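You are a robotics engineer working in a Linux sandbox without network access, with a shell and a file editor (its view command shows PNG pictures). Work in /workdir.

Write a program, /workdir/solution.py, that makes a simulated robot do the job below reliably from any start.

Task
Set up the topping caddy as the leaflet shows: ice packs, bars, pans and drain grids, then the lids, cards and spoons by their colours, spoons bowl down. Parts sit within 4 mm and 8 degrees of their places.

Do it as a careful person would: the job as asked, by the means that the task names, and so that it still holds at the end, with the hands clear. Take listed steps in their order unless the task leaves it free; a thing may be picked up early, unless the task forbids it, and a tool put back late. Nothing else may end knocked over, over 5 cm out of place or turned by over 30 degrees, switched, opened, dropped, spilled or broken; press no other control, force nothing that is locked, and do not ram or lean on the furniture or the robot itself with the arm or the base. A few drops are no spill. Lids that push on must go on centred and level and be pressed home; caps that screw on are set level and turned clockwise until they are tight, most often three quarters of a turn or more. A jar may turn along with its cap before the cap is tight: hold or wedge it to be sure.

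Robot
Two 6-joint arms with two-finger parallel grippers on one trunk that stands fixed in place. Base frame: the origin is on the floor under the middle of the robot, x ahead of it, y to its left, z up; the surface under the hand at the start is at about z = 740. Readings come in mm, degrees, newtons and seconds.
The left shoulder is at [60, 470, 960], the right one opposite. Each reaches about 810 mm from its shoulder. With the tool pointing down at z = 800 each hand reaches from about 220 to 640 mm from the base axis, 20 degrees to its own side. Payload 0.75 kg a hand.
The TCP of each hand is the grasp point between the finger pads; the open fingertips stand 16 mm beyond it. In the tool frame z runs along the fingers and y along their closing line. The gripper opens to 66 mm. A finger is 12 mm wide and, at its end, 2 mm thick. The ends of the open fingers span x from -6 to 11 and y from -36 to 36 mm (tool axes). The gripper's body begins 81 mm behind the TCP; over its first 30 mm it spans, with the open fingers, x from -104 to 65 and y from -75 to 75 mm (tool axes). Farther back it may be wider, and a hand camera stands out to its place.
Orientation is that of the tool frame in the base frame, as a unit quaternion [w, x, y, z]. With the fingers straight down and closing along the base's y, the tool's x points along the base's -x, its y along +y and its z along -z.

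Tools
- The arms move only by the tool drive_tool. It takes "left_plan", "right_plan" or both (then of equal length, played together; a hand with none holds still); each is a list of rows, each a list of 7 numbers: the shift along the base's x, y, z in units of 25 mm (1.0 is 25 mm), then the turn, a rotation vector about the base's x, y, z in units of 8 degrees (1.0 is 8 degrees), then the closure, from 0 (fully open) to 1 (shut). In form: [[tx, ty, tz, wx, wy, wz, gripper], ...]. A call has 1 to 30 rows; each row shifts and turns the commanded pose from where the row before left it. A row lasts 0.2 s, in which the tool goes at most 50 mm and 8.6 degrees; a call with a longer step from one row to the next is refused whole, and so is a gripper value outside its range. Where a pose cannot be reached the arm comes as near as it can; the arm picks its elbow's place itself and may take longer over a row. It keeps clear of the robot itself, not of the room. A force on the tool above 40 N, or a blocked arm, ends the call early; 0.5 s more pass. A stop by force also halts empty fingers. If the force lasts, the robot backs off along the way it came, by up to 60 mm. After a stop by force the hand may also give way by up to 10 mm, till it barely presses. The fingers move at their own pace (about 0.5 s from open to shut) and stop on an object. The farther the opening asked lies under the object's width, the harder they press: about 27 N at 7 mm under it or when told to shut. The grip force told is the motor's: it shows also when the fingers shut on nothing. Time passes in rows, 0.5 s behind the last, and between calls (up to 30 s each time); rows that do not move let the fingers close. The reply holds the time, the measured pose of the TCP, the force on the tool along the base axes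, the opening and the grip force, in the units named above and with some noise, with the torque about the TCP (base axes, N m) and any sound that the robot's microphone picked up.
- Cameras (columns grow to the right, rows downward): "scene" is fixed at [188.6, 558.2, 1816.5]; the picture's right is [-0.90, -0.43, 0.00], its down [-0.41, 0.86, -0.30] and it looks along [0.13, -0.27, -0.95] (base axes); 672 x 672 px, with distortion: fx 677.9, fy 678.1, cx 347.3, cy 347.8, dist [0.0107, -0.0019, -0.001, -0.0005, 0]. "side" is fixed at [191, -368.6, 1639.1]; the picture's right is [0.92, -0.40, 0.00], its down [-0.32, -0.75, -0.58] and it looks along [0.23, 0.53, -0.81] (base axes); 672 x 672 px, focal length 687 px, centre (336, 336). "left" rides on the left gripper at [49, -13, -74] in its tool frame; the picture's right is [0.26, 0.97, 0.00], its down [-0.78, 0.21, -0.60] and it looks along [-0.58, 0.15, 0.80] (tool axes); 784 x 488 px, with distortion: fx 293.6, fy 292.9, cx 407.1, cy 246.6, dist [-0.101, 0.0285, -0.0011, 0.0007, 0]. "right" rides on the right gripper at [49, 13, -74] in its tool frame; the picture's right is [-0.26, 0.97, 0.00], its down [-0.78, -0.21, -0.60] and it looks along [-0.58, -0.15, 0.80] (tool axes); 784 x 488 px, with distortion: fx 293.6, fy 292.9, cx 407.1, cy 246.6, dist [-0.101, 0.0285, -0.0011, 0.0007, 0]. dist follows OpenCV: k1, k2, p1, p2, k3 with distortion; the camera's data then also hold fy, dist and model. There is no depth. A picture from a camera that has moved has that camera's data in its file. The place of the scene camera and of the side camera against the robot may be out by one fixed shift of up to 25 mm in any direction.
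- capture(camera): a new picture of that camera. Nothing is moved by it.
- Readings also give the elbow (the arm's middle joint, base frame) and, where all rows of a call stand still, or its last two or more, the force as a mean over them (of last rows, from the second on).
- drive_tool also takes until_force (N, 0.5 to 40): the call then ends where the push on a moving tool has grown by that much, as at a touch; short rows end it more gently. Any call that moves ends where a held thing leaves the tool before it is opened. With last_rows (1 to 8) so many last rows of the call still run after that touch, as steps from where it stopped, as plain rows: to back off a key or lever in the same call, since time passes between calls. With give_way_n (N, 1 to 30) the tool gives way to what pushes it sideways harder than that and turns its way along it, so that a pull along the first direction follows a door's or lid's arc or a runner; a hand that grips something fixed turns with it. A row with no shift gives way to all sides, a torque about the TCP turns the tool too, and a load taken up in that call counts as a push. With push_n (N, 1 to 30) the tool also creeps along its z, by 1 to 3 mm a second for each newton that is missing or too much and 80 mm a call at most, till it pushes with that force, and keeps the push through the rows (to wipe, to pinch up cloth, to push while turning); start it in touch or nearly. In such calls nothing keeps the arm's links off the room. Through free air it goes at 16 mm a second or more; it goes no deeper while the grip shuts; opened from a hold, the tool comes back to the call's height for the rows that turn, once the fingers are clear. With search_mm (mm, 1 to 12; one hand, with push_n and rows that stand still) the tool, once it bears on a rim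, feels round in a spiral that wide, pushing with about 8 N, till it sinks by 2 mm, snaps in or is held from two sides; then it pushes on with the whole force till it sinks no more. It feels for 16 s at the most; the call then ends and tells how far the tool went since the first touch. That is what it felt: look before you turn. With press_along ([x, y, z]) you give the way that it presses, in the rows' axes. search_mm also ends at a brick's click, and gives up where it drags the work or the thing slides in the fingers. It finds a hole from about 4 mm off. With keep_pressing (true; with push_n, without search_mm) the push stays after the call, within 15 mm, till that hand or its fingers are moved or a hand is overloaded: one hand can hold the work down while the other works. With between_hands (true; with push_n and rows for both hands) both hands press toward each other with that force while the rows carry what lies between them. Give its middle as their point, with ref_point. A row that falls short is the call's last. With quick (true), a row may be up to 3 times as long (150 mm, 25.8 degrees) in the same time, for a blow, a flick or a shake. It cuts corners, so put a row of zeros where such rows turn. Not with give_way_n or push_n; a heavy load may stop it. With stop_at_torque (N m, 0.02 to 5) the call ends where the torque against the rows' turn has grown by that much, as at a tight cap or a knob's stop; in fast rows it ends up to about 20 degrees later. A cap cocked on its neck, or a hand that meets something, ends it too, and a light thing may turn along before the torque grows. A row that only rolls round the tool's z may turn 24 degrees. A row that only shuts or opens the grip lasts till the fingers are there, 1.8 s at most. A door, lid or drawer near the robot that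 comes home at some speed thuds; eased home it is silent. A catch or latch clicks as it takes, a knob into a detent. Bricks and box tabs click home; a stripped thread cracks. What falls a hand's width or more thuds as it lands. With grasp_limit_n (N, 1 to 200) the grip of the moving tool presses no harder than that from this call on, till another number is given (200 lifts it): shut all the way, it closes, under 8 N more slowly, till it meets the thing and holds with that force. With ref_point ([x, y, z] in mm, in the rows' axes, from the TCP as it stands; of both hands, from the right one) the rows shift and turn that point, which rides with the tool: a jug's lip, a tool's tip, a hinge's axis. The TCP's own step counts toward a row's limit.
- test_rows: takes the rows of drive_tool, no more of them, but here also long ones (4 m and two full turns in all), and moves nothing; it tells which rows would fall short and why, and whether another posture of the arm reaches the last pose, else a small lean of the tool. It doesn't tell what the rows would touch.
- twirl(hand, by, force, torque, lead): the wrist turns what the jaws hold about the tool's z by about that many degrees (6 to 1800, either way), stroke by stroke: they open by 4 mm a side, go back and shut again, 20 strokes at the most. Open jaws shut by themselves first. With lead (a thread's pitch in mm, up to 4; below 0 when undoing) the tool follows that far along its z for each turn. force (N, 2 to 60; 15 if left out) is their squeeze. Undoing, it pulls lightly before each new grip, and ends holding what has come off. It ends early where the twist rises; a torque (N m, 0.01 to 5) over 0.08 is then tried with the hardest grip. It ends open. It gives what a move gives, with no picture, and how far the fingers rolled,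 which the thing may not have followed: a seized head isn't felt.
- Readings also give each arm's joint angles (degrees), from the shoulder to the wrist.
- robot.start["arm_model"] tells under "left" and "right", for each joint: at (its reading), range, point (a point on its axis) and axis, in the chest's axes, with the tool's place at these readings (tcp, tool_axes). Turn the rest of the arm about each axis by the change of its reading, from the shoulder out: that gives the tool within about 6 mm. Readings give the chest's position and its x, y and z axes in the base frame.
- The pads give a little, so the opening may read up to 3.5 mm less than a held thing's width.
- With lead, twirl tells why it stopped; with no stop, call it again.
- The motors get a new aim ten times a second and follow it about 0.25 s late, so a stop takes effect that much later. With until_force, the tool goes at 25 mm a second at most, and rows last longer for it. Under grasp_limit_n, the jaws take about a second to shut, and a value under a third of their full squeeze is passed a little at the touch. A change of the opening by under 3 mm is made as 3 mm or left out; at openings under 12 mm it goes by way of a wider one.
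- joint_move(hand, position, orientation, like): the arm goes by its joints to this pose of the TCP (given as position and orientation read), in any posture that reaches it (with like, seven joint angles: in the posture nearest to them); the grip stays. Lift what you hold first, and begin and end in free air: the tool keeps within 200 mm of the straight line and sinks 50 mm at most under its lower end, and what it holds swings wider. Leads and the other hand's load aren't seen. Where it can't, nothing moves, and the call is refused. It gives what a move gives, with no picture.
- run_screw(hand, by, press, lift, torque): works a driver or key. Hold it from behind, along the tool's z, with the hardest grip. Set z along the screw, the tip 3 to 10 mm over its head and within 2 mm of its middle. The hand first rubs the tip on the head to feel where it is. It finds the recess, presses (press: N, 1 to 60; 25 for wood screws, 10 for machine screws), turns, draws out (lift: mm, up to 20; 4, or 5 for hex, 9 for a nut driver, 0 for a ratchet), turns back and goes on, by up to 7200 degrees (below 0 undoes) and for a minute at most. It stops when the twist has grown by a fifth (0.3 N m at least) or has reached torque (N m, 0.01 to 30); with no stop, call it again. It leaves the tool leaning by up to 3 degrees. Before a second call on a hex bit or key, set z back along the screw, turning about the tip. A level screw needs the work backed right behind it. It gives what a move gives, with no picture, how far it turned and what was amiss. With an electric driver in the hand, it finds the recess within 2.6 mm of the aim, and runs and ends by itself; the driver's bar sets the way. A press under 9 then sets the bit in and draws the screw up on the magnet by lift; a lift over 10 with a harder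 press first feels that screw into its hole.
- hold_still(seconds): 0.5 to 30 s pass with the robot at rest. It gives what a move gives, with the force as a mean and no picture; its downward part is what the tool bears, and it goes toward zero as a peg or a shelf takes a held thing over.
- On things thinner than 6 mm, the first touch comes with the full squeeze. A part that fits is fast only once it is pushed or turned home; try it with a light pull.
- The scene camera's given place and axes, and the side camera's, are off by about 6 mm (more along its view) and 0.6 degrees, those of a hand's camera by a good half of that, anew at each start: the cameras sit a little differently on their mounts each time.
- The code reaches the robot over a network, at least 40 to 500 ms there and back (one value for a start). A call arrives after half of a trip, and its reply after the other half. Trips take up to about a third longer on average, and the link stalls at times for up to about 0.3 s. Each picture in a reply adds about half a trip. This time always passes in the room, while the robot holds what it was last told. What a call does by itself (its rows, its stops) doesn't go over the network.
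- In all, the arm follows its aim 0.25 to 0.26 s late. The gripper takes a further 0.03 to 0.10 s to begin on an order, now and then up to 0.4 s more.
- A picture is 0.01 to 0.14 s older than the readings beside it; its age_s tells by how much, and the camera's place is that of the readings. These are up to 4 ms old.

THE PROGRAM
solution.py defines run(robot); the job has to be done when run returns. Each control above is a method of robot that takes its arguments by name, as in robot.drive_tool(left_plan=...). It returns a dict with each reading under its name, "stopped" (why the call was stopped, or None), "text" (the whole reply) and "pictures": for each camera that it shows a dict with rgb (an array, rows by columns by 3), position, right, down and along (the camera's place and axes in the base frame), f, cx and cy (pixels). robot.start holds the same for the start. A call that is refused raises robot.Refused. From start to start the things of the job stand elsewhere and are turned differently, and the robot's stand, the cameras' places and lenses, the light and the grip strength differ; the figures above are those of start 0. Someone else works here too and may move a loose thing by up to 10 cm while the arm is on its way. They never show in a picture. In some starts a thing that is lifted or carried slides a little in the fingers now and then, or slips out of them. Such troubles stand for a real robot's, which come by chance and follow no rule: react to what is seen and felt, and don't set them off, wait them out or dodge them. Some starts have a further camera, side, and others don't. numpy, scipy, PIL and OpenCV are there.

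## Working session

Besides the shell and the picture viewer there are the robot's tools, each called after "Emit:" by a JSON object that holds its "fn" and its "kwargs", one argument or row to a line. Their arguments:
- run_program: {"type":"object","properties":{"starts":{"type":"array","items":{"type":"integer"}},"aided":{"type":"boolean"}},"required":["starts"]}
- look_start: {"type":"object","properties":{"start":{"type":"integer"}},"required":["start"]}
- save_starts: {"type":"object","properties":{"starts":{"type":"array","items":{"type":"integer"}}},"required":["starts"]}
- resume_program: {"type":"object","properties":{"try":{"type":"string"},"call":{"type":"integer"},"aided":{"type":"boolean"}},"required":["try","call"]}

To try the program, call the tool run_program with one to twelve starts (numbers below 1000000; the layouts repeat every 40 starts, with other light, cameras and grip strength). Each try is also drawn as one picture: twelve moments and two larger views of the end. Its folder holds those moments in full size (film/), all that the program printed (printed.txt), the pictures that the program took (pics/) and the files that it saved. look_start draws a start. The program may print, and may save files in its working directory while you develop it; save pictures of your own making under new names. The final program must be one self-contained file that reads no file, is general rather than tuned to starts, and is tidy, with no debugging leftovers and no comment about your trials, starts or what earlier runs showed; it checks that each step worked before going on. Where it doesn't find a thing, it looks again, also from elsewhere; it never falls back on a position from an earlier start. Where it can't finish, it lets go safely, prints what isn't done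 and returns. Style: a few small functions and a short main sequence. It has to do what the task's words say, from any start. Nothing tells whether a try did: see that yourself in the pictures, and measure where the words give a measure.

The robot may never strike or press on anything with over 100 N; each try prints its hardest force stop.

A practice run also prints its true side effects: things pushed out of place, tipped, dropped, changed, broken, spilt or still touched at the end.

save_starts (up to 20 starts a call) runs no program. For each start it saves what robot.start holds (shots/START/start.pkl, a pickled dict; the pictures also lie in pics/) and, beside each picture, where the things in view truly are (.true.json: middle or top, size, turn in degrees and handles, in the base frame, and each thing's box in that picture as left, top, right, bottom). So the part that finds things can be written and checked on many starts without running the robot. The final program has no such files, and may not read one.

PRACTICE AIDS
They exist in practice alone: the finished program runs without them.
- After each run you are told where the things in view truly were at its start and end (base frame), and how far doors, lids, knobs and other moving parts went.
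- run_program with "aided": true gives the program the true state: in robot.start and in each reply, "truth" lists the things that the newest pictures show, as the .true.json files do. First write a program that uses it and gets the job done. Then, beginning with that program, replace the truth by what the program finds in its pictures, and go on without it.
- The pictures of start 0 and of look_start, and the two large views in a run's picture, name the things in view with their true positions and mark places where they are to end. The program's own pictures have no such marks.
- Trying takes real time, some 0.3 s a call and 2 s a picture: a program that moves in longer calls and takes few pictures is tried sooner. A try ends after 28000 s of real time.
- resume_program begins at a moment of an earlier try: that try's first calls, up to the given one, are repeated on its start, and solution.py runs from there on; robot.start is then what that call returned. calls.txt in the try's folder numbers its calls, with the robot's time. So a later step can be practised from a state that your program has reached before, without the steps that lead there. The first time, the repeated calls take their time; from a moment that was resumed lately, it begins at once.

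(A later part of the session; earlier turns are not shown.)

```bash
cd /workdir; cat src/g_find.py; cat dev/x_log.py | head -80
```

```text
# ---------------------------------------------------------------- finding things

BETWEEN_TRAYS = ((330, 680), (-100, 400))
CADDY_VIEWS = {    # distance, lean, roll and spin
    "left": [(300, 15, 0, 0), (220, 0, 15, -60), (200, -10, -15, -130), (210, 30, -15, 60), (220, 30, 15, 130)],
    "right": [(330, 20, 0, 0), (300, 35, 15, 50), (300, 20, -15, -50), (300, 45, 0, -120)]}
TRAYS_FROM_CADDY = {"left": (0, 305, 0), "right": (0, -310, 0)}    # roughly
LANDMARKS = {"left": {LID: 3, PAN: 3}, "right": {ICE: 2, GRID: 3}}
SMALL_PARTS = {"left": {CARD: 3}, "right": {SPOON: 3, BAR: 2}}
SEEN, SURE = 0.57, 0.7    # shares of a thing's edges that the pictures show
GROUNDS = {BAR: (TRAY_FLOOR + 6, TABLE), SPOON: (TRAY_FLOOR + 4,)}


def around(point, reach):
    return np.array(point[:2])[:, None] + (-reach, reach)


def best_fit(fits):
    return max(fits, key=lambda found: found.support, default=Fit(None))


def carried(arm):
    return [Thing(arm.load.shape, place=arm.tool() @ arm.load.place)] if arm.load else []


def spot_caddy(table, arm, view, reach=70):
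    """Finds the caddy in a view that may be some degrees off."""
    def hiding(place):
        return carried(arm) + [replace(thing, place=place @ invert(caddy.place) @ thing.place) for thing in table.contents()]

    caddy = table.caddy
    area = BETWEEN_TRAYS if caddy.place is None else around(caddy.place[:3, 3], reach)
    guesses = [guess @ turned(z=turn) for _, guess in search(caddy, [view], area, TABLE, 3) for turn in (0, 180)]
    return best_fit(fit(caddy, [view], guess, (6, 6, 12, 4, 4, 4), hiding(guess)) for guess in guesses)


def circle_caddy(table, arms, arm, sightings):
    """Adds an arm's sightings of the caddy in several postures; tells whether there are enough."""
    ways, count = CADDY_VIEWS[arm.side], 0
    for way in ways * 2:
        middle = np.mean(BETWEEN_TRAYS, 1) if table.caddy.place is None else table.caddy.place[:2, 3]
        view = look_toward(table, arm, np.r_[middle, TABLE + 35], *way)
        found = spot_caddy(table, arm, view)
        if found.support > 0.72:
            sightings.append(Sighting(arm, view, table.caddy, TABLE, found))
            table.caddy.place, count = found.place, count + 1
            solve_errors(arms, sightings)
        if count == len(ways):
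            break
    park(table, arm)
    return count >= len(ways) - 1


def calibrate(table, arms):
    """Learns the caddy's place and the arms' joint errors; anew if the caddy is moved meanwhile."""
    for _ in range(3):
        sightings, table.caddy.place = [], None
        for arm in arms:
            arm.error, arm.flange = np.zeros(6), pose()
        if all([circle_caddy(table, arms, arm, sightings) for arm in arms]) and solve_errors(arms, sightings):
            break
    if any(sum(sighting.arm is arm for sighting in sightings) < 2 for arm in arms):
        raise Trouble("the caddy is not to be found")
    return sightings


def best_views(views, thing, count=3):
    """The views that show the most of a thing, and from nearest by."""
    points = carry(thing.place, corners(thing.shape.bounds))

    def worth(view):
        return (view.shows(view.pixels(points)).mean() + 0.1) / np.linalg.norm(view.place[:3, 3] - points.mean(0))
    return sorted(views, key=worth)[-count:]


def is_free(table, thing):
    """Whether no other part is known to be where a thing is thought to be."""
    def heights(thing):
        return np.sort(carry(thing.place, corners(thing.shape.bounds))[:, 2])[[0, -1]]

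    def shares_room(other):
        top = TABLE + 9 if other.shape is CADDY else heights(other)[1]
        return min(high, top) > max(low, heights(other)[0]) + 2 and overlap(thing, other) > 0.3

    low, high = heights(thing)
    return not any(shares_room(other) for other in table.placed() if other.shape in (*GRASPS, CADDY))


def find(table, things, views, area):
    """Searches an area for like things, and places as many of them as it is sure of."""
    shape, colour, found = things[0].shape, things[0].colour, []
    spread = (3, 4, 6, 8, 4, 3) if shape is BAR else (3, 3, 3, 3, 3, 3)
    for ground in GROUNDS.get(shape, [TRAY_FLOOR]):
        guesses = [Thing(shape, colour, guess) for _, guess in search(things[0], views, area, ground, 30)]
        guesses = [thing for thing in guesses if is_free(table, thing)][:len(things) + (6 if shape is BAR else 3)]
        found += [fit(thing, best_views(views, thing), thing.place, spread, table.placed()) for thing in guesses]
    waiting = list(things)
    for result in sorted(found, key=lambda result: -result.evidence):
        if waiting and result.support > 0.55 and is_free(table, Thing(shape, colour, result.place)):
            waiting.pop().place = result.place


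def find_stock(table, stock, views, area):
    """Adds the parts of some kinds to the table, found or not."""
    added = []
    for shape, count in stock.items():
        colours = {ICE: ["blue"], LID: LANES, CARD: LANES, SPOON: LANES}.get(shape, [None])
        for colour in colours:
            things = [Thing(shape, colour, near=np.r_[area.mean(1), TRAY_FLOOR]) for _ in range(count // len(colours))]
            table.things += things
            find(table, things, views, area)
            added += things
    return [thing for thing in added if thing.place is not None]


def find_tray(table, views, area):
    tray = Thing(TRAY)
    for _, guess in search(tray, views, area, TABLE, 1):
        tray.place = levelled(fit(tray, views, guess, (3, 3, 1, 0.3, 0.3, 2), table.placed()).place, TABLE)
        table.things.append(tray)


def add_fittings(table):
    """Adds the holders that the cards stand in and the rails that the spoons lie on."""
    trays = table.of_kind(TRAY)
    for thing in table.placed():
        if thing.shape is CARD:
            table.things.append(Thing(HOLDER, place=levelled(thing.place, TRAY_FLOOR)))
    spoons = [thing.place[:3, 3] for thing in table.placed() if thing.shape is SPOON]
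    if spoons and trays:
        places = [tray.place @ turned(z=turn) for tray in trays for turn in (0, 180)]
        place = min(places, key=lambda place: np.linalg.norm(carry(place, (75, 87, 0)) - np.median(spoons, 0)))
        table.things.append(Thing(RAILS, place=place))


def look_over(table, arm, middle, size=1.0):
    """Takes pictures of a part of the table, at most as large as a tray."""
    spots = ((-115, -1), (0, -1), (100, -1), (100, 1), (0, 1), (-115, 1))
    return [look_toward(table, arm, middle + size * np.array([x, 60 * side, 0]), 225, 5, -12 * side, (20 if x else -20) * side)
            for x, side in spots]


def look_over_tray(table, arm):
    """Takes pictures of an arm's tray, again if it is not where it was expected; gives them and its area."""
    middle = table.caddy.place[:3, 3] + TRAYS_FROM_CADDY[arm.side]
    views = look_over(table, arm, middle)
    for _, place in search(Thing(TRAY), views, around(middle, 150), TABLE, 1):
        if np.linalg.norm(place[:3, 3] - middle) > 65:
            views = look_over(table, arm, place[:3, 3])
        middle = place[:3, 3]
    park(table, arm)
    return views, around(middle, 190)


def take_stock(table, arms, arm, sightings):
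    """Finds an arm's tray and parts. The large parts also tell more about the joint errors."""
    views, area = look_over_tray(table, arm)
    for thing in find_stock(table, LANDMARKS[arm.side], views, area):
        for view in best_views(views, thing):
            found = fit(thing, [view], thing.place, (3, 3, 3, 1, 1, 1), table.placed(thing))
            if found.support > 0.65:
                sightings.append(Sighting(arm, view, thing, TRAY_FLOOR, found))
    solve_errors(arms, sightings)
    views = [view.seen_from(arm.tool(view.joints) @ arm.mount) for view in views]
    find_tray(table, views, around(area.mean(1), 40))
    find_stock(table, SMALL_PARTS[arm.side], views, area)


def survey(table, arms):
    """Finds the caddy, the trays and all the parts."""
    sightings = calibrate(table, arms)
    for arm in arms:
        take_stock(table, arms, arm, sightings)
    add_fittings(table)


# ---------------------------------------------------------------- looking closely

def middle_of(thing):
    return thing.place @ pose(thing.shape.bounds.mean(0))


def doubt(table, thing, views):
    """How unsure of a thing's pose some views would leave us."""
    gains = np.vstack([edge_gains(view, *visible_edges(thing.shape, thing.place, view, table.placed(thing)),
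                                  middle_of(thing), thing) for view in views])
    variances = np.diag(np.linalg.inv(gains.T @ gains / 10 + np.diag([0.05] * 6 + [BLOOM ** -2])))
    return variances[:3].sum() + 0.3 * variances[3:6].sum()


def best_viewpoint(table, arm, thing, other_eyes):
    """The posture whose view of a thing adds most to the views from other camera poses."""
    blank, like = arm.view(arm.lens), other_eyes[-1] @ invert(arm.mount) if other_eyes else arm.tool()

    def price(joints, cost):
        views = [blank.seen_from(eye) for eye in (*other_eyes, arm.tool(joints) @ arm.mount)]
        repeats = sum(np.linalg.norm((eye - views[-1].place)[:3, 3]) < 40 for eye in other_eyes)
        return np.log(doubt(table, thing, views)) + 0.15 * cost + repeats

    options = list(zip(*viewpoints(table, arm, middle_of(thing)[:3, 3], 170, like)))[:40]
    return min(options, key=lambda option: price(*option))[0]


def look_again(table, arm, thing, views):
    return look_from(table, arm, best_viewpoint(table, arm, thing, [view.place for view in views]))


def refit(table, thing, views):
    """Fits a thing about its place, and moves it by much only if the views clearly say so."""
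    frame, spreads = middle_of(thing), ((2, 2, 1.2, 1.5, 1.5, 2.5), (6, 6, 7, 11, 11, 8), (2, 14, 2, 2, 2, 2.5))
    if thing.shape is SPOON and thing.place[2, 1] > 0.9:    # it stands in a sheath, and tilts about its bowl
        frame, spreads = thing.place @ pose((0, -45, 4.5)), ((1, 0.6, 1.5, 3, 6, 3), *[(1, 0.6, 1.5, 6, 8, 10)] * 2)
    near, *others = (fit(thing, views, thing.place, spread, table.placed(thing), frame) for spread in spreads)
    far = best_fit(others)
    return far if far.support > near.support + 0.08 and (far.support > 0.65 or near.support < SEEN) else near


def measure(table, arm, thing, views):
    """Places a thing by some views, with more views while in doubt. What is not seen is lost."""
    found = refit(table, thing, views)
    for _ in range(2):
        if found.support < SURE:
            views = [*views, look_again(table, arm, thing, views)]
            found = refit(table, thing, views)
    if found.support <= SEEN:
        thing.near, thing.lost_at, thing.place = middle_of(thing)[:3, 3], thing.place, None
        raise Trouble(f"the {thing} is not where it was")
    thing.place = found.place


def sight_caddy(table, arm, view):
    """Corrects the caddy's place to where a view has it. Tells whether it may be there."""
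    others = table.placed(table.caddy) + carried(arm)
    found = fit(table.caddy, [view], levelled(table.caddy.place, TABLE), (2.5, 2.5, 1, 0.3, 0.3, 1), others)
    if found.support > 0.5 and found.count > 40:
        table.move_caddy(found.place)
    return found.support > 0.5 or found.count <= 40


def seek_caddy(table, arm):
    """Looks for the caddy from farther away."""
    for way in CADDY_VIEWS[arm.side]:
        view = look_toward(table, arm, carry(table.caddy.place, (0, 0, 35)), 320, *way[1:])
        found = spot_caddy(table, arm, view, 130)
        if found.support > 0.55:
            return levelled(found.place, TABLE)
    raise Trouble("the caddy is not to be found")


def make_sure_of_caddy(table, arm):
    place = seek_caddy(table, arm)
    if abs(offset(place, table.caddy.place)).max() > 5:
        table.move_caddy(place)
        raise Trouble("the caddy has been moved")


def inspect(table, arm, thing):
    """Measures how a thing sits in the caddy: from where the camera is, and from another side."""
    views = []
    for _ in range(2):
        view, before = look_again(table, arm, thing, views) if views else arm.look(), table.caddy.place
        if not sight_caddy(table, arm, view) and views:
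            make_sure_of_caddy(table, arm)
        views = [old.seen_from(table.caddy.place @ invert(before) @ old.place) for old in views] + [view]
    measure(table, arm, thing, views)
    return views


def nearest_arm(arms, point):
    return min(arms, key=lambda arm: np.linalg.norm(arm.shoulder - point))


def clear_way(table, arms, working):
    for arm in arms:
        if arm is not working:
            park(table, arm)


# ---------------------------------------------------------------- seeking what has fallen or been moved

WORD = level_grid(((-20, 21), (25, 33)), 0, 1)[..., (0, 2, 1)]    # where a card is lettered


def unexplained(table, view, lost):
    """The same picture, less the edges of other things that could be taken for a lost one."""
    for thing in table.placed(lost):
        if lost.colour in (None, thing.colour) and thing.shape is not HOLDER:
            view = view.without(*visible_edges(thing.shape, thing.place, view, table.placed(thing, lost))[1:])
    return view


def gap_below(table, thing, place):
    """How far a thing would be from resting on another; less than zero where it reaches into one."""
    points = carry(place, np.vstack([outline_points(corners(block), 8) for block in thing.shape.blocks]))
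    gaps = [points[:, 2].min() - TABLE]
    for other in table.placed(thing):
        local = carry(invert(other.place), points)
        gaps += [np.maximum(low - local, local - high).max(1).min() for low, high in other.shape.blocks]
    return min(gaps)


def likeliest(table, thing, views, places, spread):
    """Fits a lost thing about some places. The best fits come first, and each only once."""
    def merit(found):
        unrest = max(abs(gap_below(table, thing, found.place) - 1) - 4, 0)
        return np.sqrt(found.count) * (found.support - 0.45 - 0.02 * unrest + 0.02 * found.place[2, 2])

    middle, fits = pose(thing.shape.bounds.mean(0)), []
    results = [fit(thing, views, place, spread, table.placed(thing), place @ middle) for place in places]
    for found in sorted(results, key=merit)[::-1]:
        points = carry(found.place, corners(thing.shape.bounds))
        if all(cdist(points, carry(better.place, corners(thing.shape.bounds))).min(1).max() > 3
               or better.place[2, 2] * found.place[2, 2] < 0 and len(thing.shape.rolls) == 1 for better in fits):
            fits.append(found)
    return fits


def right_way_up(shape, place, views):
    """Of the poses with the same outline, the upright one, or the one that fits a card's word."""
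    def merit(place):
        if shape is CARD and abs(place[2, 2]) < 0.8:
            return sum(sample(view.rgb, view.pixels(carry(place, WORD))).std((0, 1)).sum() for view in views)
        return place[2, 2]

    middle = pose(shape.bounds.mean(0))
    return max((place @ middle @ turned(y=roll) @ invert(middle) for roll in shape.rolls), key=merit)


def seek_about(table, arm, thing, spot, size):
    """Searches about a spot for a thing that may lie anyhow, and checks from close by what it finds."""
    bounds = table.extent() + ((-20, 10), (-150, 150))
    spot = np.clip(spot[:2], *bounds.T)
    area = np.clip(around(spot, 100 + 80 * size), bounds[:, :1], bounds[:, 1:])
    highest = min(heights_at(table.relief(), level_grid(area, 0, 4)).max(), TABLE + 90)
    views = [unexplained(table, view, thing) for view in look_over(table, arm, np.r_[spot, highest - 15], size)]
    guesses = [*search_anyhow(thing, views, area, highest), *([] if thing.lost_at is None else [thing.lost_at])]
    fits = likeliest(table, thing, views, guesses, (4, 4, 4, 7, 7, 5))[:12]
    for _ in range(2):
        fits = likeliest(table, thing, views, [found.place for found in fits], (3, 8, 3, 4, 6, 3))
        if fits[0].support < 0.5 or fits[0].count < 60:
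            break
        thing.place, close = fits[0].place, []
        for _ in range(2):
            close.append(unexplained(table, look_again(table, arm, thing, close), thing))
        found = likeliest(table, thing, close, [found.place for found in fits], (3, 5, 3, 4, 6, 3))[0]
        thing.place = None
        if found.support > SEEN and found.count > 60 and abs(gap_below(table, thing, found.place)) < 9:
            return right_way_up(thing.shape, found.place, close)
        views = views + close


def seek(table, arms, thing):
    """Looks for a lost thing: about where it was, and then over both trays and the caddy."""
    spots = sorted((other.place[:3, 3] for other in (*table.of_kind(TRAY), table.caddy)),
                   key=lambda spot: np.linalg.norm(spot - thing.near))
    for arm in arms:
        if arm.tool()[2, 3] < TABLE + 190:
            arm.slide(raised(arm.tool(), TABLE + 200 - arm.tool()[2, 3]))
    for spot, size in [(thing.near, 0.4), (thing.near, 1), *((spot, 1) for spot in spots)]:
        arm = nearest_arm(arms, spot)
        clear_way(table, arms, arm)
        thing.place = seek_about(table, arm, thing, spot, size)
        if thing.place is not None:
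            thing.lost_at = None
            return
    raise DeadEnd(f"the {thing} is not to be found")
import pickle as _pk, time as _t, builtins as _b
np.set_printoptions(suppress=True,linewidth=200,precision=1)
_LOG=open('log.txt','w',buffering=1); _FITS=[]; _TRUTH={}; _S=dict(pic=0,t0=_t.time(),depth=0,time=0,table=None,arms=None,calls=0)
def _say(*a): _b.print('%4.0f %4.0f c%d'%(_t.time()-_S['t0'],_S['time'],_S['calls']),'  '*_S['depth'],*a,file=_LOG)
def print(*a,**k):
    if str(a[0])[:7] in('GIVE UP','CRASH','not in ','the cad') or k: _b.print(*a,**k)
    if not k: _say('PRINT',*a)
def _wrap(name,show=lambda *a,**k:'',after=None):
    f=globals()[name]
    def g(*a,**k):
        _say(name,show(*a,**k)); _S['depth']+=1
        try: r=f(*a,**k)
        finally: _S['depth']-=1
        if after: _say(' ->',after(r,*a,**k))
        return r
    globals()[name]=g
_look=Arm.look
def _lk(s):
    class P:
        def capture(_,**k):
            r=robot.capture(**k); _S['truth']=r.get('truth'); return r
    robot=s.robot; s.robot=P()
    try: v=_look(s)
    finally: s.robot=robot
    _TRUTH[_S['calls']+1]=_S['truth']; v.data['call']=_S['calls']+1
    _S['pic']+=1; _S['calls']+=1; v.data['n']=_S['pic']; v.data['side']=s.side; v.data['gap']=s.gap; v.data['mount']=s.mount; v.data['joints']=s.joints; v.data['base']=v.place
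    return v
Arm.look=_lk
_fit=fit
def fit(thing,views,guess,spread,others=(),frame=None):
    r=_fit(thing,views,guess,spread,others,frame); fr=guess if frame is None else frame
    _FITS.append(dict(shape=thing.shape.name,colour=thing.colour,views=[({k:x for k,x in v.data.items() if k!='rgb'},v.place) for v in views],guess=guess,spread=spread,frame=frame,
        others=[(o.shape.name,o.colour,o.place) for o in others],place=r.place,support=r.support,count=r.count,who=_sys._getframe(1).f_code.co_name))
    if _FITS[-1]['who']=='<genexpr>': _FITS[-1]['who']=_sys._getframe(2).f_code.co_name
    if _FITS[-1]['who'] not in('find','best_fit','likeliest'): _say('fit#%d'%(len(_FITS)-1),thing,'pic',[v.data.get('call') for v in views],'sup %.2f n %d'%(r.support,r.count),to_twist(invert(fr)@r.place@invert(guess)@fr))
    return r
_read=Arm.read
def _rd(s,reply):
    _read(s,reply); _S['time']=reply['time_s']; _S['reply']=reply; _S['calls']+='arm_model' not in reply
    t=reply.get('text','')
    if any(w in t for w in('sound','heard','short','reach','thud','click','left the')): _say('TEXT',' '.join(l for l in t.splitlines() if any(w in l for w in('sound','heard','short','reach','thud','click','left the')))[:300])
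Arm.read=_rd
_drive=Arm.drive; _MOVES=[]
def _dr(s,aims,openings,**k):
    q0=s.joints.copy()
    try: _drive(s,aims,openings,**k)
    finally: _MOVES.append(dict(side=s.side,q0=q0,c=s.inverse(np.array(aims[:len(openings)])),q=s.joints.copy(),call=_S['calls'],held=s.load and s.load.shape.name,raw=_S['reply'][s.side+'_joint angles']))
Arm.drive=_dr
_play=Arm.play
def _fo(s,rows,**k):
    a=s.tool(); goal=s.tool(rows[-1]); who=_sys._getframe(1).f_code.co_name
    try: _play(s,rows,**k)
    finally:
        b=s.tool(); _say(s.side[0].upper(),who,goal[:3,3],'d %.0f'%np.linalg.norm(goal[:3,3]-a[:3,3]),'miss',b[:3,3]-goal[:3,3],to_twist(b@invert(goal))[3:],'q',s.joints.round().astype(int),'gap %.1f'%s.gap,'F',np.round(_S['reply'][s.side+'_contact_force']).astype(int))
Arm.play=_fo
_go=Arm.go_on
def _g2(s,tool,step,point,*a,**k):
    try: _go(s,tool,step,point,*a,**k)
    finally: _say(s.side[0].upper(),'go_on %.0f'%np.linalg.norm(step),'miss',-s.miss(pose(step*np.ones(3))@tool,point),step_between(tool,s.tool())[3:],'q',s.joints.round(1),'F',np.round(_S['reply'][s.side+'_contact_force']).astype(int))
Arm.go_on=_g2
_KEY={'ice pack':'ice','bar':'pan bar','pan':'topping pan','drain grid':'grid','lid':'lid','card':'card','spoon':'spoon','caddy':'caddy'}
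def _true(slot,table):
    """true offset of the nearest like thing from the slot, in the caddy's axes"""
    tr=_S.get('truth') or []; c=[t for t in tr if 'caddy' in t['name']]
    if c: _S['cad']=c[0]
    c=_S.get('cad'); ts=[t for t in tr if _KEY[slot.shape.name] in t['name']]
    if not c or not ts: return None
    yaw=min((c['yaw']+k for k in(0,180,-180,360,-360)),key=lambda y:abs(y-yaw_of(table.caddy.place)))
    C=pose((*c['centre'][:2],740),(0,0,yaw))@pose((0,7,0)); want=carry(pose((slot.lane,0,0))@slot.seat,slot.shape.bounds.mean(0))
    t=min(ts,key=lambda t:np.linalg.norm(carry(invert(C),t['centre'])-want)); e=carry(invert(C),t['centre'])-want
    return (e,'yaw',(t['yaw']-yaw+90)%180-90,'tilt',t['tilt']) if np.linalg.norm(e)<90 else None
_grip=Arm.grip
def _gr(s,o):
    a=s.tool(); _grip(s,o); _say(s.side[0].upper(),'grip',o,'gap',s.gap,'force',_S['reply'][s.side+'_finger_force'],'moved',offset(a,s.tool()))
Arm.grip=_gr
def _keep(table,arms,*a): _S['table'],_S['arms']=table,arms; return ''
_wrap('spot_caddy',after=lambda r,*a,**k:'%.2f'%r.support)
_wrap('survey',_keep,after=lambda r,t,a:str([(x.error,to_twist(x.flange)) for x in a])+'\n'+'\n'.join('      %s %s'%(x,None if x.place is None else to_twist(x.place)) for x in t.things))
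_wrap('plan',after=lambda r,*a:('PLAN',r.step,r.arm and r.arm.side,round(r.cost,1),r.goal and to_twist(r.goal.place),'hold',r.grasp and to_twist(r.grasp.held)))
for _n in('take','straighten','seat','put_down','hand_over','seek','let_go','close_on','inspect','seek_caddy','nudge','draw_caddy_near','slide_caddy','set_down'): _wrap(_n)
```

```bash
cd /workdir; sed -n 1,215p src/b_shapes.py
```

```text
# ---------------------------------------------------------------- shapes

def box(x, y, z):
    """A box from three spans; a single number spans that far to both sides of zero."""
    return np.array([(-s, s) if np.isscalar(s) else sorted(s) for s in (x, y, z)], float).T


def corners(block):
    return np.array(list(itertools.product(*block.T)))


def line(start, end, step=3.0):
    """Samples of a straight edge: rows of point and direction."""
    start, end = np.array(start, float), np.array(end, float)
    count = max(1, round(np.linalg.norm(end - start) / step))
    points = start + (np.arange(count)[:, None] + 0.5) / count * (end - start)
    return np.hstack([points, np.tile(unit(end - start), (count, 1))])


def rounded(x, y, z, radius, facets=5):
    """The corner points of a level rectangle with round corners."""
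    points = []
    for quarter, (sx, sy) in enumerate([(1, 1), (-1, 1), (-1, -1), (1, -1)]):
        for angle in np.radians(90 * quarter + np.linspace(0, 90, facets)):
            points.append((sx * (x - radius) + radius * np.cos(angle),
                           sy * (y - radius) + radius * np.sin(angle), z))
    return np.array(points)


def ring(x, y, z, radius=0.0, step=3.0):
    points = rounded(x, y, z, radius, 4 if radius else 1)
    return np.vstack([line(a, b, step) for a, b in zip(points, np.roll(points, -1, 0))])


def walls(outer, inner, z, at=(0, 0)):
    """The four boxes between two rectangles, each given by its half sizes."""
    sides = [box((s * inner[0], s * outer[0]), outer[1], z) for s in (-1, 1)]
    sides += [box(outer[0], (s * inner[1], s * outer[1]), z) for s in (-1, 1)]
    return [side + (*at, 0) for side in sides]


def creases(blocks, step):
    """Samples of the edges that the union of some boxes really has."""
    blocks, samples = np.array(blocks), []
    for block in blocks:
        for a, b in itertools.combinations(corners(block), 2):
            if np.count_nonzero(a - b) != 1 or np.linalg.norm(a - b) < 5:
                continue
            edge = line(a, b, step)
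            u, v = 0.2 * np.eye(3)[a == b]
            around = edge[:, None, None, :3] + np.array([u + v, u - v, v - u, -u - v])[:, None]
            filled = ((around > blocks[:, 0]) & (around < blocks[:, 1])).all(3).any(2).sum(1)
            samples.append(edge[filled % 2 == 1])
    return np.vstack(samples)


@dataclass(eq=False)
class Shape:
    """A kind of thing as it lies flat: z up, y along it, the origin under its middle."""
    name: str
    blocks: list                # boxes that fill it roughly
    edges: np.ndarray = None    # grey things are known by their edges,
    hulls: list = None          # coloured things by the outline of their convex pieces
    marks: np.ndarray = None    # the level edges, or the points in and around it, to search for
    turns: tuple = (0, 180)     # the turns about z that leave it the same,
    rolls: tuple = (0,)         # and those about y that leave its outline the same

    def __post_init__(self):
        self.blocks = np.array(self.blocks)
        self.bounds = np.array([self.blocks[:, 0].min(0), self.blocks[:, 1].max(0)])


def in_and_around(inside, around):
    return np.vstack([np.c_[inside, np.full(len(inside), 1 / len(inside))],
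                      np.c_[around, np.full(len(around), -1 / len(around))]])


LANES = {"yellow": -76.0, "green": 0.0, "red": 76.0}    # along the caddy, as on the leaflet


def caddy_shape():
    blocks = [box(122, (-108, 94), (0, 12)), *walls((122, 67.7), (108.2, 53.6), (0, 58))]
    for side in (-1, 1):
        blocks += [box((side * 108.2, side * 122), 67.7, (58, 70)),
                   box(122, (side * 63.6, side * 67.7), (58, 70))]
        blocks += [box(x, (side * 53.6, side * 67.7), (58, 70))
                   for x in ((-122, -44.8), (-31.2, 31.2), (44.8, 122))]
        blocks += [box(1.9, 43.5, (12, 15)) + (side * x, 0, 0) for x in (20.8, 79.6)]
    for x in LANES.values():
        blocks += walls((17.5, 10.5), (13.5, 6.5), (10, 70), (x, 74.1))
        blocks += walls((29, 7.5), (26.2, 2.5), (10, 26), (x, -96.1))
    edges = creases(blocks, 7)
    return Shape("caddy", blocks, edges, marks=edges[edges[:, 2] > 69.9], turns=(0,))


def tray_shape():
    blocks = [box(140, 165, (0, 4)), *walls((140, 165), (135, 160), (0, 12))]
    edges = [ring(138.5, 163.5, 11.7, 15, 8), ring(135, 160, 11.7, 12, 8), ring(135, 160, 4.2, 12, 8)]
    return Shape("tray", blocks, np.vstack(edges), marks=ring(140, 165, 10, 15, 16))


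def rails_shape():
    """The strips in a tray that the spoons and bars lie on."""
    blocks = [box((20, 130), (y - 2.5, y + 2.5), (4, 10)) for y in (37.5, 107.5)]
    blocks += [box((62, 128), (y - 2.5, y + 2.5), (4, 10)) for y in (-45.5, -125.5)]
    return Shape("rails", blocks, creases(blocks, 4))


def smooth_box(block, radius, corner):
    """The corner points of a box with rounded edges."""
    (x, y, z), middle = (block[1] - block[0]) / 2, block.mean(0)
    levels = [(radius * (1 - np.cos(a)), z - radius * (1 - np.sin(a))) for a in np.radians([0, 30, 60, 90])]
    return middle + np.vstack([rounded(x - inset, y - inset, side * height, corner - inset)
                               for inset, height in levels for side in (-1, 1)])


def ice_shape():
    blocks = [box(25, 47.5, (0, 20))]
    marks = in_and_around(ring(21, 43, 14, 0, 12)[:, :3], ring(33, 55, 14, 0, 14)[:, :3])
    return Shape("ice pack", blocks, hulls=[smooth_box(blocks[0], 4, 5.5)], marks=marks, rolls=(0, 180))


def bar_shape():
    blocks = [box(6, 62.5, (0, 12))]
    ends = creases(blocks, 0.8)
    edges = [ends[abs(ends[:, 4]) < 0.5], *(line((x, -60, z), (x, 60, z), 4) for x in (-6, 6) for z in (0, 12))]
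    marks = [line((x, -60, 12), (x, 60, 12), 6) for x in (-6, 6)] + [line((-5, y, 12), (5, y, 12), 1) for y in (-62.5, 62.5)]
    return Shape("bar", blocks, np.vstack(edges), marks=np.vstack(marks), rolls=(0, 90, 180, 270))


def pan_shape():
    blocks = [box(29.5, 51, (0, 3)), *walls((29.5, 51), (27, 48.5), (0, 39)),
              *walls((35, 57.5), (27, 48.5), (36, 39)), *walls((35, 57.5), (32.3, 54.8), (36, 50))]
    edges = [ring(35, 57.5, 50, 9), ring(32.3, 54.8, 50, 6.5), ring(27, 48.5, 39, 7),
             ring(35, 57.5, 36, 9), ring(29.5, 51, 0, 7)]
    return Shape("pan", blocks, np.vstack(edges), marks=np.vstack(edges[:3])[::3])


def grid_shape():
    blocks = [box(12, 2.5, (9, 29)), box(24.5, 46, (6, 9)), *(box((side * 21.5, side * 24.5), 46, (0, 9)) for side in (-1, 1))]
    slots, underside = (np.vstack([line((-20, y + side, z), (20, y + side, z), 5)
                                   for y in 8.6 * np.arange(-4.5, 5) for side in (-1.25, 1.25)]) for z in (9, 6))
    plate, tab, feet = ring(24.5, 46, 9), creases(blocks[:1], 3), [line((x, -46, 0), (x, 46, 0)) for x in (-24.5, 24.5)]
    return Shape("drain grid", blocks, np.vstack([plate, slots, tab[tab[:, 2] > 10], underside, *feet]),
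                 marks=np.vstack([plate[::2], slots[::3]]))


def lid_shape():
    blocks = [box(31, 53.5, (0, 8)), box(35, 57.5, (8, 11)), box(6, 20, (11, 29))]
    hulls = [np.vstack([rounded(35, 57.5, z, 7.5) for z in (8, 11)]),
             np.vstack([rounded(31, 53.5, z, 6) for z in (0, 8)]), corners(blocks[2])]
    marks = in_and_around(ring(30, 52, 10, 0, 14)[:, :3], ring(41, 63, 10, 0, 16)[:, :3])
    return Shape("lid", blocks, hulls=hulls, marks=marks)


def card_shape():
    blocks = [box(25, 1.5, (0, 40))]
    inside = [(x, 0, z) for x in np.linspace(-22, 22, 7) for z in (19, 37)]
    around = [(x, 0, z) for x in (-31, 31) for z in (19, 37)] + [(x, 0, 52) for x in (-16, 0, 16)]
    around += [(x, 0, -14) for x in (-16, 0, 16)]
    return Shape("card", blocks, hulls=[corners(blocks[0])], marks=in_and_around(inside, around), rolls=(0, 180))


def spoon_shape():
    """The bowl lies at -y with its hollow up."""
    blocks = [box(6, (-30, 62.5), (2.5, 7.5)), box(12, (-62.5, -28), (0.5, 8.5))]
    bowl = [(11.9 * size * np.cos(a), 17.4 * size * np.sin(a) - 45.1, z)
            for a in np.radians(np.arange(0, 360, 15)) for size, z in ((1, 8.3), (0.95, 4.5), (0.55, 0.5))]
    inside = [(0, y, 6) for y in range(-20, 60, 9)] + [(x, -46, 8) for x in (-8, -8, 8, 8)]
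    around = [(x, y, 6) for x in (-12, 12) for y in range(-15, 60, 14)] + [(0, 69, 6), (0, -69, 6)]
    return Shape("spoon", blocks, hulls=[smooth_box(blocks[0], 1.5, 1.6), np.array(bowl)],
                 marks=in_and_around(inside, around), turns=(0,))


CADDY, TRAY, RAILS = caddy_shape(), tray_shape(), rails_shape()
ICE, BAR, PAN, GRID = ice_shape(), bar_shape(), pan_shape(), grid_shape()
LID, CARD, SPOON = lid_shape(), card_shape(), spoon_shape()
HOLDER = Shape("card holder", [box(20, (side * 2, side * 7.5), (0, 14)) for side in (-1, 1)])


@dataclass(eq=False)
class Thing:
    shape: Shape
    colour: str = None
    place: np.ndarray = None    # None while it is held or lost
    near: np.ndarray = None     # the point where it was last known to be
    lost_at: np.ndarray = None  # its pose, while it is not seen there any more
    setbacks: int = 0           # how often a step with it has gone wrong

    def __str__(self):
        return f"{self.colour or ''} {self.shape.name}".strip()


# One finger in tool axes, with y counted from its pad.
TIP = 16.0
FINGER_EDGES = [((7.5, 0, 16), (-2.3, 0, 16)), ((-2.3, 0, 16), (-25.8, 6.4, -52)),
                ((7.25, 2.2, 16), (19.2, 26.6, -42)), ((7.5, 0, 16), (18.7, 6.2, -42)),
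                ((1.85, 1.6, -4), (-18.2, 7.2, -56)), ((1.85, 1.6, -4), (9.8, 6.25, -45))]
FINGER_PIECES = [
    np.array([(7.5, 0, 16), (-2.3, 0, 16), (7.3, 2.2, 16), (-2.3, 2.2, 16), (18.7, 6.2, -42),
              (19.2, 26.6, -42), (-25.8, 6.4, -52), (-25.8, 30, -52)]),
    np.array([(14 + 13.2 * np.cos(a), y, 13.2 * np.sin(a) - 53)
              for a in np.radians(np.arange(0, 360, 30)) for y in (7, 29)]),
    np.array([(x, y, z) for x, z in ((-28, -52), (18, -52), (22, -81), (-28, -81)) for y in (6.5, 30)])]


def both_fingers(points, gap):
    return [(np.asarray(points) + (0, gap / 2, 0)) * (1, side, 1) for side in (-1, 1)]


def fingers_shape(gap):
    edges = [line(*ends, 2) for edge in FINGER_EDGES for ends in both_fingers(edge, gap)]
    return Shape("fingers", [box(1, 1, (-100, -99))], np.vstack(edges))
```

```bash
cd /workdir; ls runs | tail -8; grep -E "PRINT|TEXT" runs/032_start1017/log.txt | cut -c1-150 | head -40; cat dev/lg.sh
```

```text
031_start1037
031_start1039
032_start1013
032_start1017
032_start1018
032_start1029
032_start1036
032_start1039
 217  363 c159  PRINT the blue ice pack does not sit right
 245  418 c189  PRINT the blue ice pack does not sit right
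 435  814 c371  PRINT the drain grid did not go in
 534 1049 c479  PRINT the drain grid did not go in
 543 1071 c489  PRINT the drain grid did not go in
 553 1094 c500  PRINT the drain grid did not go in
 563 1118 c511  PRINT the drain grid did not go in
 574 1140 c521  PRINT the drain grid did not go in
 583 1162 c531  PRINT the drain grid did not go in
 592 1183 c541  PRINT the drain grid did not go in
 601 1205 c551  PRINT the drain grid did not go in
 622 1246 c569  PRINT the drain grid is not where it was
 718 1418 c632  PRINT the drain grid did not go in
 722 1422 c636  PRINT the drain grid has slid in the fingers
 856 1695 c765  PRINT the red lid did not go in
1017 2000 c908  PRINT the yellow spoon does not sit right
1146 2286 c1038  PRINT the caddy is set up
#!/bin/bash
# lg.sh RUN_startS from to : the log between two calls
awk -v a=$2 -v b=$3 '{c=substr($3,2)+0} $3 ~ /^c[0-9]+$/ && c>=a && c<=b' /workdir/runs/$1/log.txt | sed -E 's/^ *[0-9]+ +[0-9]+ //; s/ +/ /g; s/array//g; s/np.float64//g; s/\[ /[/g; s/ \]/]/g' | cut -c1-${4:-175}
```

```bash
cd /workdir; grep -E "PRINT|TEXT" runs/032_start1013/log.txt | cut -c1-150 | head -60; echo; grep -E "PRINT|TEXT" runs/032_start1018/log.txt | cut -c1-150 | head -40; echo;  grep -E "PRINT|TEXT" runs/032_start1036/log.txt | cut -c1-150 | head -40
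```

```text
 178  300 c112  PRINT the blue ice pack is not where it was
 341  633 c242  TEXT stopped in row 7 (right hand): the held thing left the tool; the commanded pose is now the measured one
 341  633 c242  PRINT the bar slipped out of the right hand
 448  857 c333  PRINT the pan does not sit right
 472  918 c360  PRINT the pan does not sit right
 498  982 c390  PRINT the pan does not sit right
 903 1863 c773  PRINT the yellow spoon does not sit right
1038 2137 c890  PRINT the red spoon did not go in
1062 2184 c910  PRINT the red spoon does not sit right
1077 2221 c922      TEXT left hand out of reach, approached as far as the arm can: row 1 (row 1: joint 2 at its end (1 is at the shoulder); short by 4
1077 2222 c923      TEXT left hand out of reach, approached as far as the arm can: row 2 (row 2: joint 2 at its end (1 is at the shoulder); short by 5
1078 2225 c925      TEXT left hand out of reach, approached as far as the arm can: row 1 (row 1: joint 2 at its end (1 is at the shoulder); short by 5
1078 2225 c925  PRINT the left arm did not get through: out of reach
1100 2276 c945  PRINT the red spoon is not where it was
1156 2376 c977  PRINT the red spoon is not where it was
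1215 2484 c1010  PRINT the red spoon is not where it was
1322 2658 c1061  PRINT the red spoon is not where it was
1422 2812 c1108  PRINT the red spoon is not where it was
1485 2923 c1141  PRINT the red spoon is not where it was
1597 3097 c1191  PRINT the red spoon is not where it was
1781 3378 c1269  PRINT the red spoon is not where it was
1970 3653 c1346  PRINT the red spoon is not where it was
2033 3763 c1380  PRINT the red spoon is not where it was
2098 3872 c1413  PRINT the red spoon is not where it was
2098 3872 c1413  PRINT the red spoon does not get into its place
2099 3878 c1414  PRINT not in place: red spoon

 279  497 c203  PRINT the bar did not go in
 294  525 c216  PRINT the bar does not sit right
 356  654 c271  PRINT the bar did not go in
 366  676 c280  PRINT the bar did not go in
 376  696 c288  PRINT the bar did not go in
 657 1375 c584  PRINT the yellow card did not go in
 668 1395 c592  PRINT the yellow card did not go in
 679 1414 c600  PRINT the yellow card did not go in
 879 1824 c774  PRINT the fingers met something at the red spoon
 934 1937 c823  PRINT the red spoon does not sit right
 972 2020 c853  PRINT the red spoon does not sit right
1004 2079 c877  PRINT the yellow spoon does not sit right
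1012 2092 c883  PRINT the red spoon does not sit right
1042 2154 c907  PRINT the yellow spoon does not sit right
1082 2249 c941  PRINT the yellow spoon does not sit right
1097 2287 c953  PRINT the red spoon does not sit right
1119 2340 c976  PRINT the red spoon does not sit right
1150 2430 c1007  PRINT the caddy is set up

 293  506 c221  PRINT the bar is not where it was
 339  578 c250  PRINT the bar is not where it was
 388  651 c279  PRINT the bar is not where it was
 431  725 c308  PRINT the bar is not where it was
 483  806 c337  PRINT the bar is not where it was
 562  938 c386  PRINT the bar is not where it was
 744 1262 c524  PRINT the pan does not sit right
 770 1316 c550  PRINT the pan does not sit right
 797 1373 c578  PRINT the pan does not sit right
 849 1479 c628  PRINT the drain grid is not where it was
1335 2476 c1078  PRINT the caddy is set up
```

```bash
cd /workdir; bash dev/lg.sh 032_start1017 455 490 170 | grep -v "fit#" | head -60
```

```text
c455 L follow [472.5 77.9 868.2] d 37 miss [1.1 -0.7 2.6] [0.1 -0. 0.3] q [-50 37 74 22 53 -40] gap 65.9 F [0 0 2]
c456 SEEN drain grid [1.4 1.6 1. 0.1 0.2 -0.8] true (([0.8, 1. , 0.5]), 'yaw', 0.0, 'tilt', 0)
c456 DONE drain grid [1.4 1.6 1. 0.1 0.2 -0.8] true (([0.8, 1. , 0.5]), 'yaw', 0.0, 'tilt', 0)
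c456 FILL drain grid 76.0
c456 plan 
c456 -> ('PLAN', 'seat', 'right', (3.5), ([518.6, -0.2, 777. , 0. , 0. , -83.5]), 'hold', ([4.2, 0. , 29.5, 171.7, 0. , -54.1]))
c457 L follow [335.7 518.6 980.] d 475 miss [0.5 -0.7 3.4] [0.4 -0.4 -0.1] q [10 -13 119 -1 74 0] gap 65.9 F [4 1 0]
c457 take 
c458 R follow [466. -305. 819.7] d 298 miss [0.5 0.3 -2.] [-0. 0.3 0.4] q [6 47 76 36 91 100] gap 65.9 F [-5 0 1]
c460 R follow [418.8 -223.2 818.6] d 94 miss [-0.8 2.2 0.4] [0.1 0.3 -0.1] q [45 44 77 -24 87 136] gap 65.9 F [0 1 2]
c461 close_on 
c462 R settle [420. -243.2 792.8] d 34 miss [1. -0.4 -0.1] [0.4 -0. -0.3] q [43 44 82 -26 81 137] gap 15.5 F [0 0 1]
c463 R go_on 6 miss [-0.5 0.9 0.1] [0.4 0. -0.3] q [43.3 44.2 83.1 -25.7 80.4 137.3] F [0 2 0]
c464 R go_on 5 miss [0.2 0.3 -0.2] [0.4 -0. -0.2] q [43.1 44.5 83.5 -26. 79.6 137.5] F [2 1 1]
c465 R go_on 12 miss [-0.7 -0.7 -0.1] [0.4 0. -0.3] q [42.4 44.9 85.1 -26.3 77.6 137.9] F [1 1 1]
c466 R grip 0 gap 4.0 force 30.8 moved [-0.2 0.4 0.3 -0.4 -0.3 -0.1]
c467 R creep [420.4 -255.9 803.3] d 30 miss [1.2 -0.9 0.1] [0.1 -0.3 -0.2] q [42 41 85 -27 80 137] gap 4.0 F [4 4 -3]
c468 plan 
c468 -> ('PLAN', 'seat', 'right', (1.1), ([518.6, -0.2, 777. , 0. , 0. , -83.5]), 'hold', ([4.2, -0.2, 28.5, -171.7, 0.3, 53.7]))
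c468 seat 
c470 R follow [520.1 -5.6 863.4] d 276 miss [0.5 -1.7 -2.1] [-0.4 -0.1 -0.] q [36 60 36 32 70 -73] gap 4.0 F [1 0 1]
c471 lower 
c472 R settle [521.1 -8.1 853.7] d 8 miss [-1. 0.2 0.2] [-0.2 -0.4 0.1] q [36 60 37 32 69 -74] gap 4.0 F [2 1 2]
c473 R go_on 6 miss [-0.3 -2.2 -4.6] [-0.6 0.2 -0.1] q [36.1 61.2 37.2 32.5 68.6 -73.8] F [-6 -5 1]
c474 R go_on 5 miss [0.6 -2.6 -1.1] [-0.4 0.2 -0.1] q [36.1 61.4 37.1 32.7 68.5 -73.9] F [-7 -5 2]
c475 R go_on 5 miss [-1.3 -0.3 -2.9] [-0.6 0.5 0.2] q [36.4 62.4 36.4 32.7 68.4 -73.9] F [-6 -5 0]
c476 R go_on 5 miss [-0.9 0.3 -0.1] [-0.6 0.3 0.] q [36.4 62.6 36.5 32.7 68. -73.9] F [-5 -4 0]
c477 R go_on 12 miss [0.4 0.9 1.2] [-0.5 0.1 0.] q [36.5 63.7 36.6 32.9 66.8 -74.7] F [-4 -2 2]
c478 R go_on 16 miss [1.9 2.1 6.1] [0.1 -0.3 -0.1] q [36.4 64.6 37.2 33.7 65. -75.9] F [0 -2 6]
c478 -> ('LOWER', 'drain grid', False, (4.9), 'true', (([-75.2, 1. , 0.5]), 'yaw', 0.0, 'tilt', 0))
c479 R creep [520.1 -2.2 866.2] d 56 miss [0.5 0.2 -1.2] [0.1 -0.2 -0.1] q [36 61 34 32 71 -72] gap 4.0 F [2 3 -2]
c479 PRINT the drain grid did not go in
c479 plan 
c479 -> ('PLAN', 'seat', 'right', (1.1), ([517.9, -0.8, 777.1, 0. , -0. , -83.7]), 'hold', ([3.6, -0.1, 28.5, 171.8, 0. , -53.5]))
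c479 seat 
c480 R follow [519.6 -5.6 863.6] d 4 miss [0.3 0.3 -1.] [-0.2 -0.1 -0.2] q [36 60 35 32 70 -72] gap 4.0 F [0 -1 2]
c481 lower 
c482 R settle [521.2 -8. 853.2] d 9 miss [0.2 -0.9 0.3] [-0.3 -0.2 -0.2] q [36 60 37 32 69 -74] gap 4.0 F [1 0 1]
c483 R go_on 6 miss [0.1 -0.9 -0.] [-0.3 -0.2 -0.2] q [36.1 60.7 37.5 32.6 68.2 -73.9] F [2 0 2]
c484 R go_on 5 miss [-0.6 -0.6 -1.4] [-0.3 -0. 0.2] q [36.3 61.5 37.1 32.8 68.2 -74.2] F [-8 -5 0]
c485 R go_on 5 miss [1.9 2.3 1.3] [0. -0.9 -0.] q [36.5 62. 36.7 32.7 67.1 -74.5] F [-1 0 0]
c486 R go_on 5 miss [-1. 0.3 -1.3] [-0.2 -0.2 0.] q [36.4 62. 38.3 33.2 66.4 -75.1] F [1 0 2]
c487 R go_on 12 miss [-1.1 -0.4 -0.5] [-0.3 -0.2 0.1] q [36.4 62.7 38.9 33.5 65.4 -75.9] F [-2 -1 2]
c488 R go_on 16 miss [-0.5 2.7 7.2] [0.3 -0.4 -0.1] q [36.6 63.7 39. 34.3 63.9 -76.6] F [-1 0 7]
c488 -> ('LOWER', 'drain grid', False, (6.1), 'true', (([-75.2, 1. , 0.5]), 'yaw', 0.0, 'tilt', 0))
c489 R creep [517.8 -1.5 866.9] d 56 miss [-0.9 -0.2 -1.1] [0.2 -0.2 0.2] q [37 59 37 33 69 -73] gap 4.0 F [3 2 -3]
c489 PRINT the drain grid did not go in
c489 plan 
c489 -> ('PLAN', 'seat', 'right', (1.2), ([518.1, -0.7, 776.8, 0.1, -0. , -83.6]), 'hold', ([3.5, -0.1, 28.4, 171.8, 0.1, -53.6]))
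c489 seat 
c490 R follow [519.7 -5.5 863.2] d 5 miss [0.4 -2.3 -1.4] [-0.3 -0.1 0.3] q [36 60 36 32 71 -73] gap 4.0 F [-3 -2 2]
```

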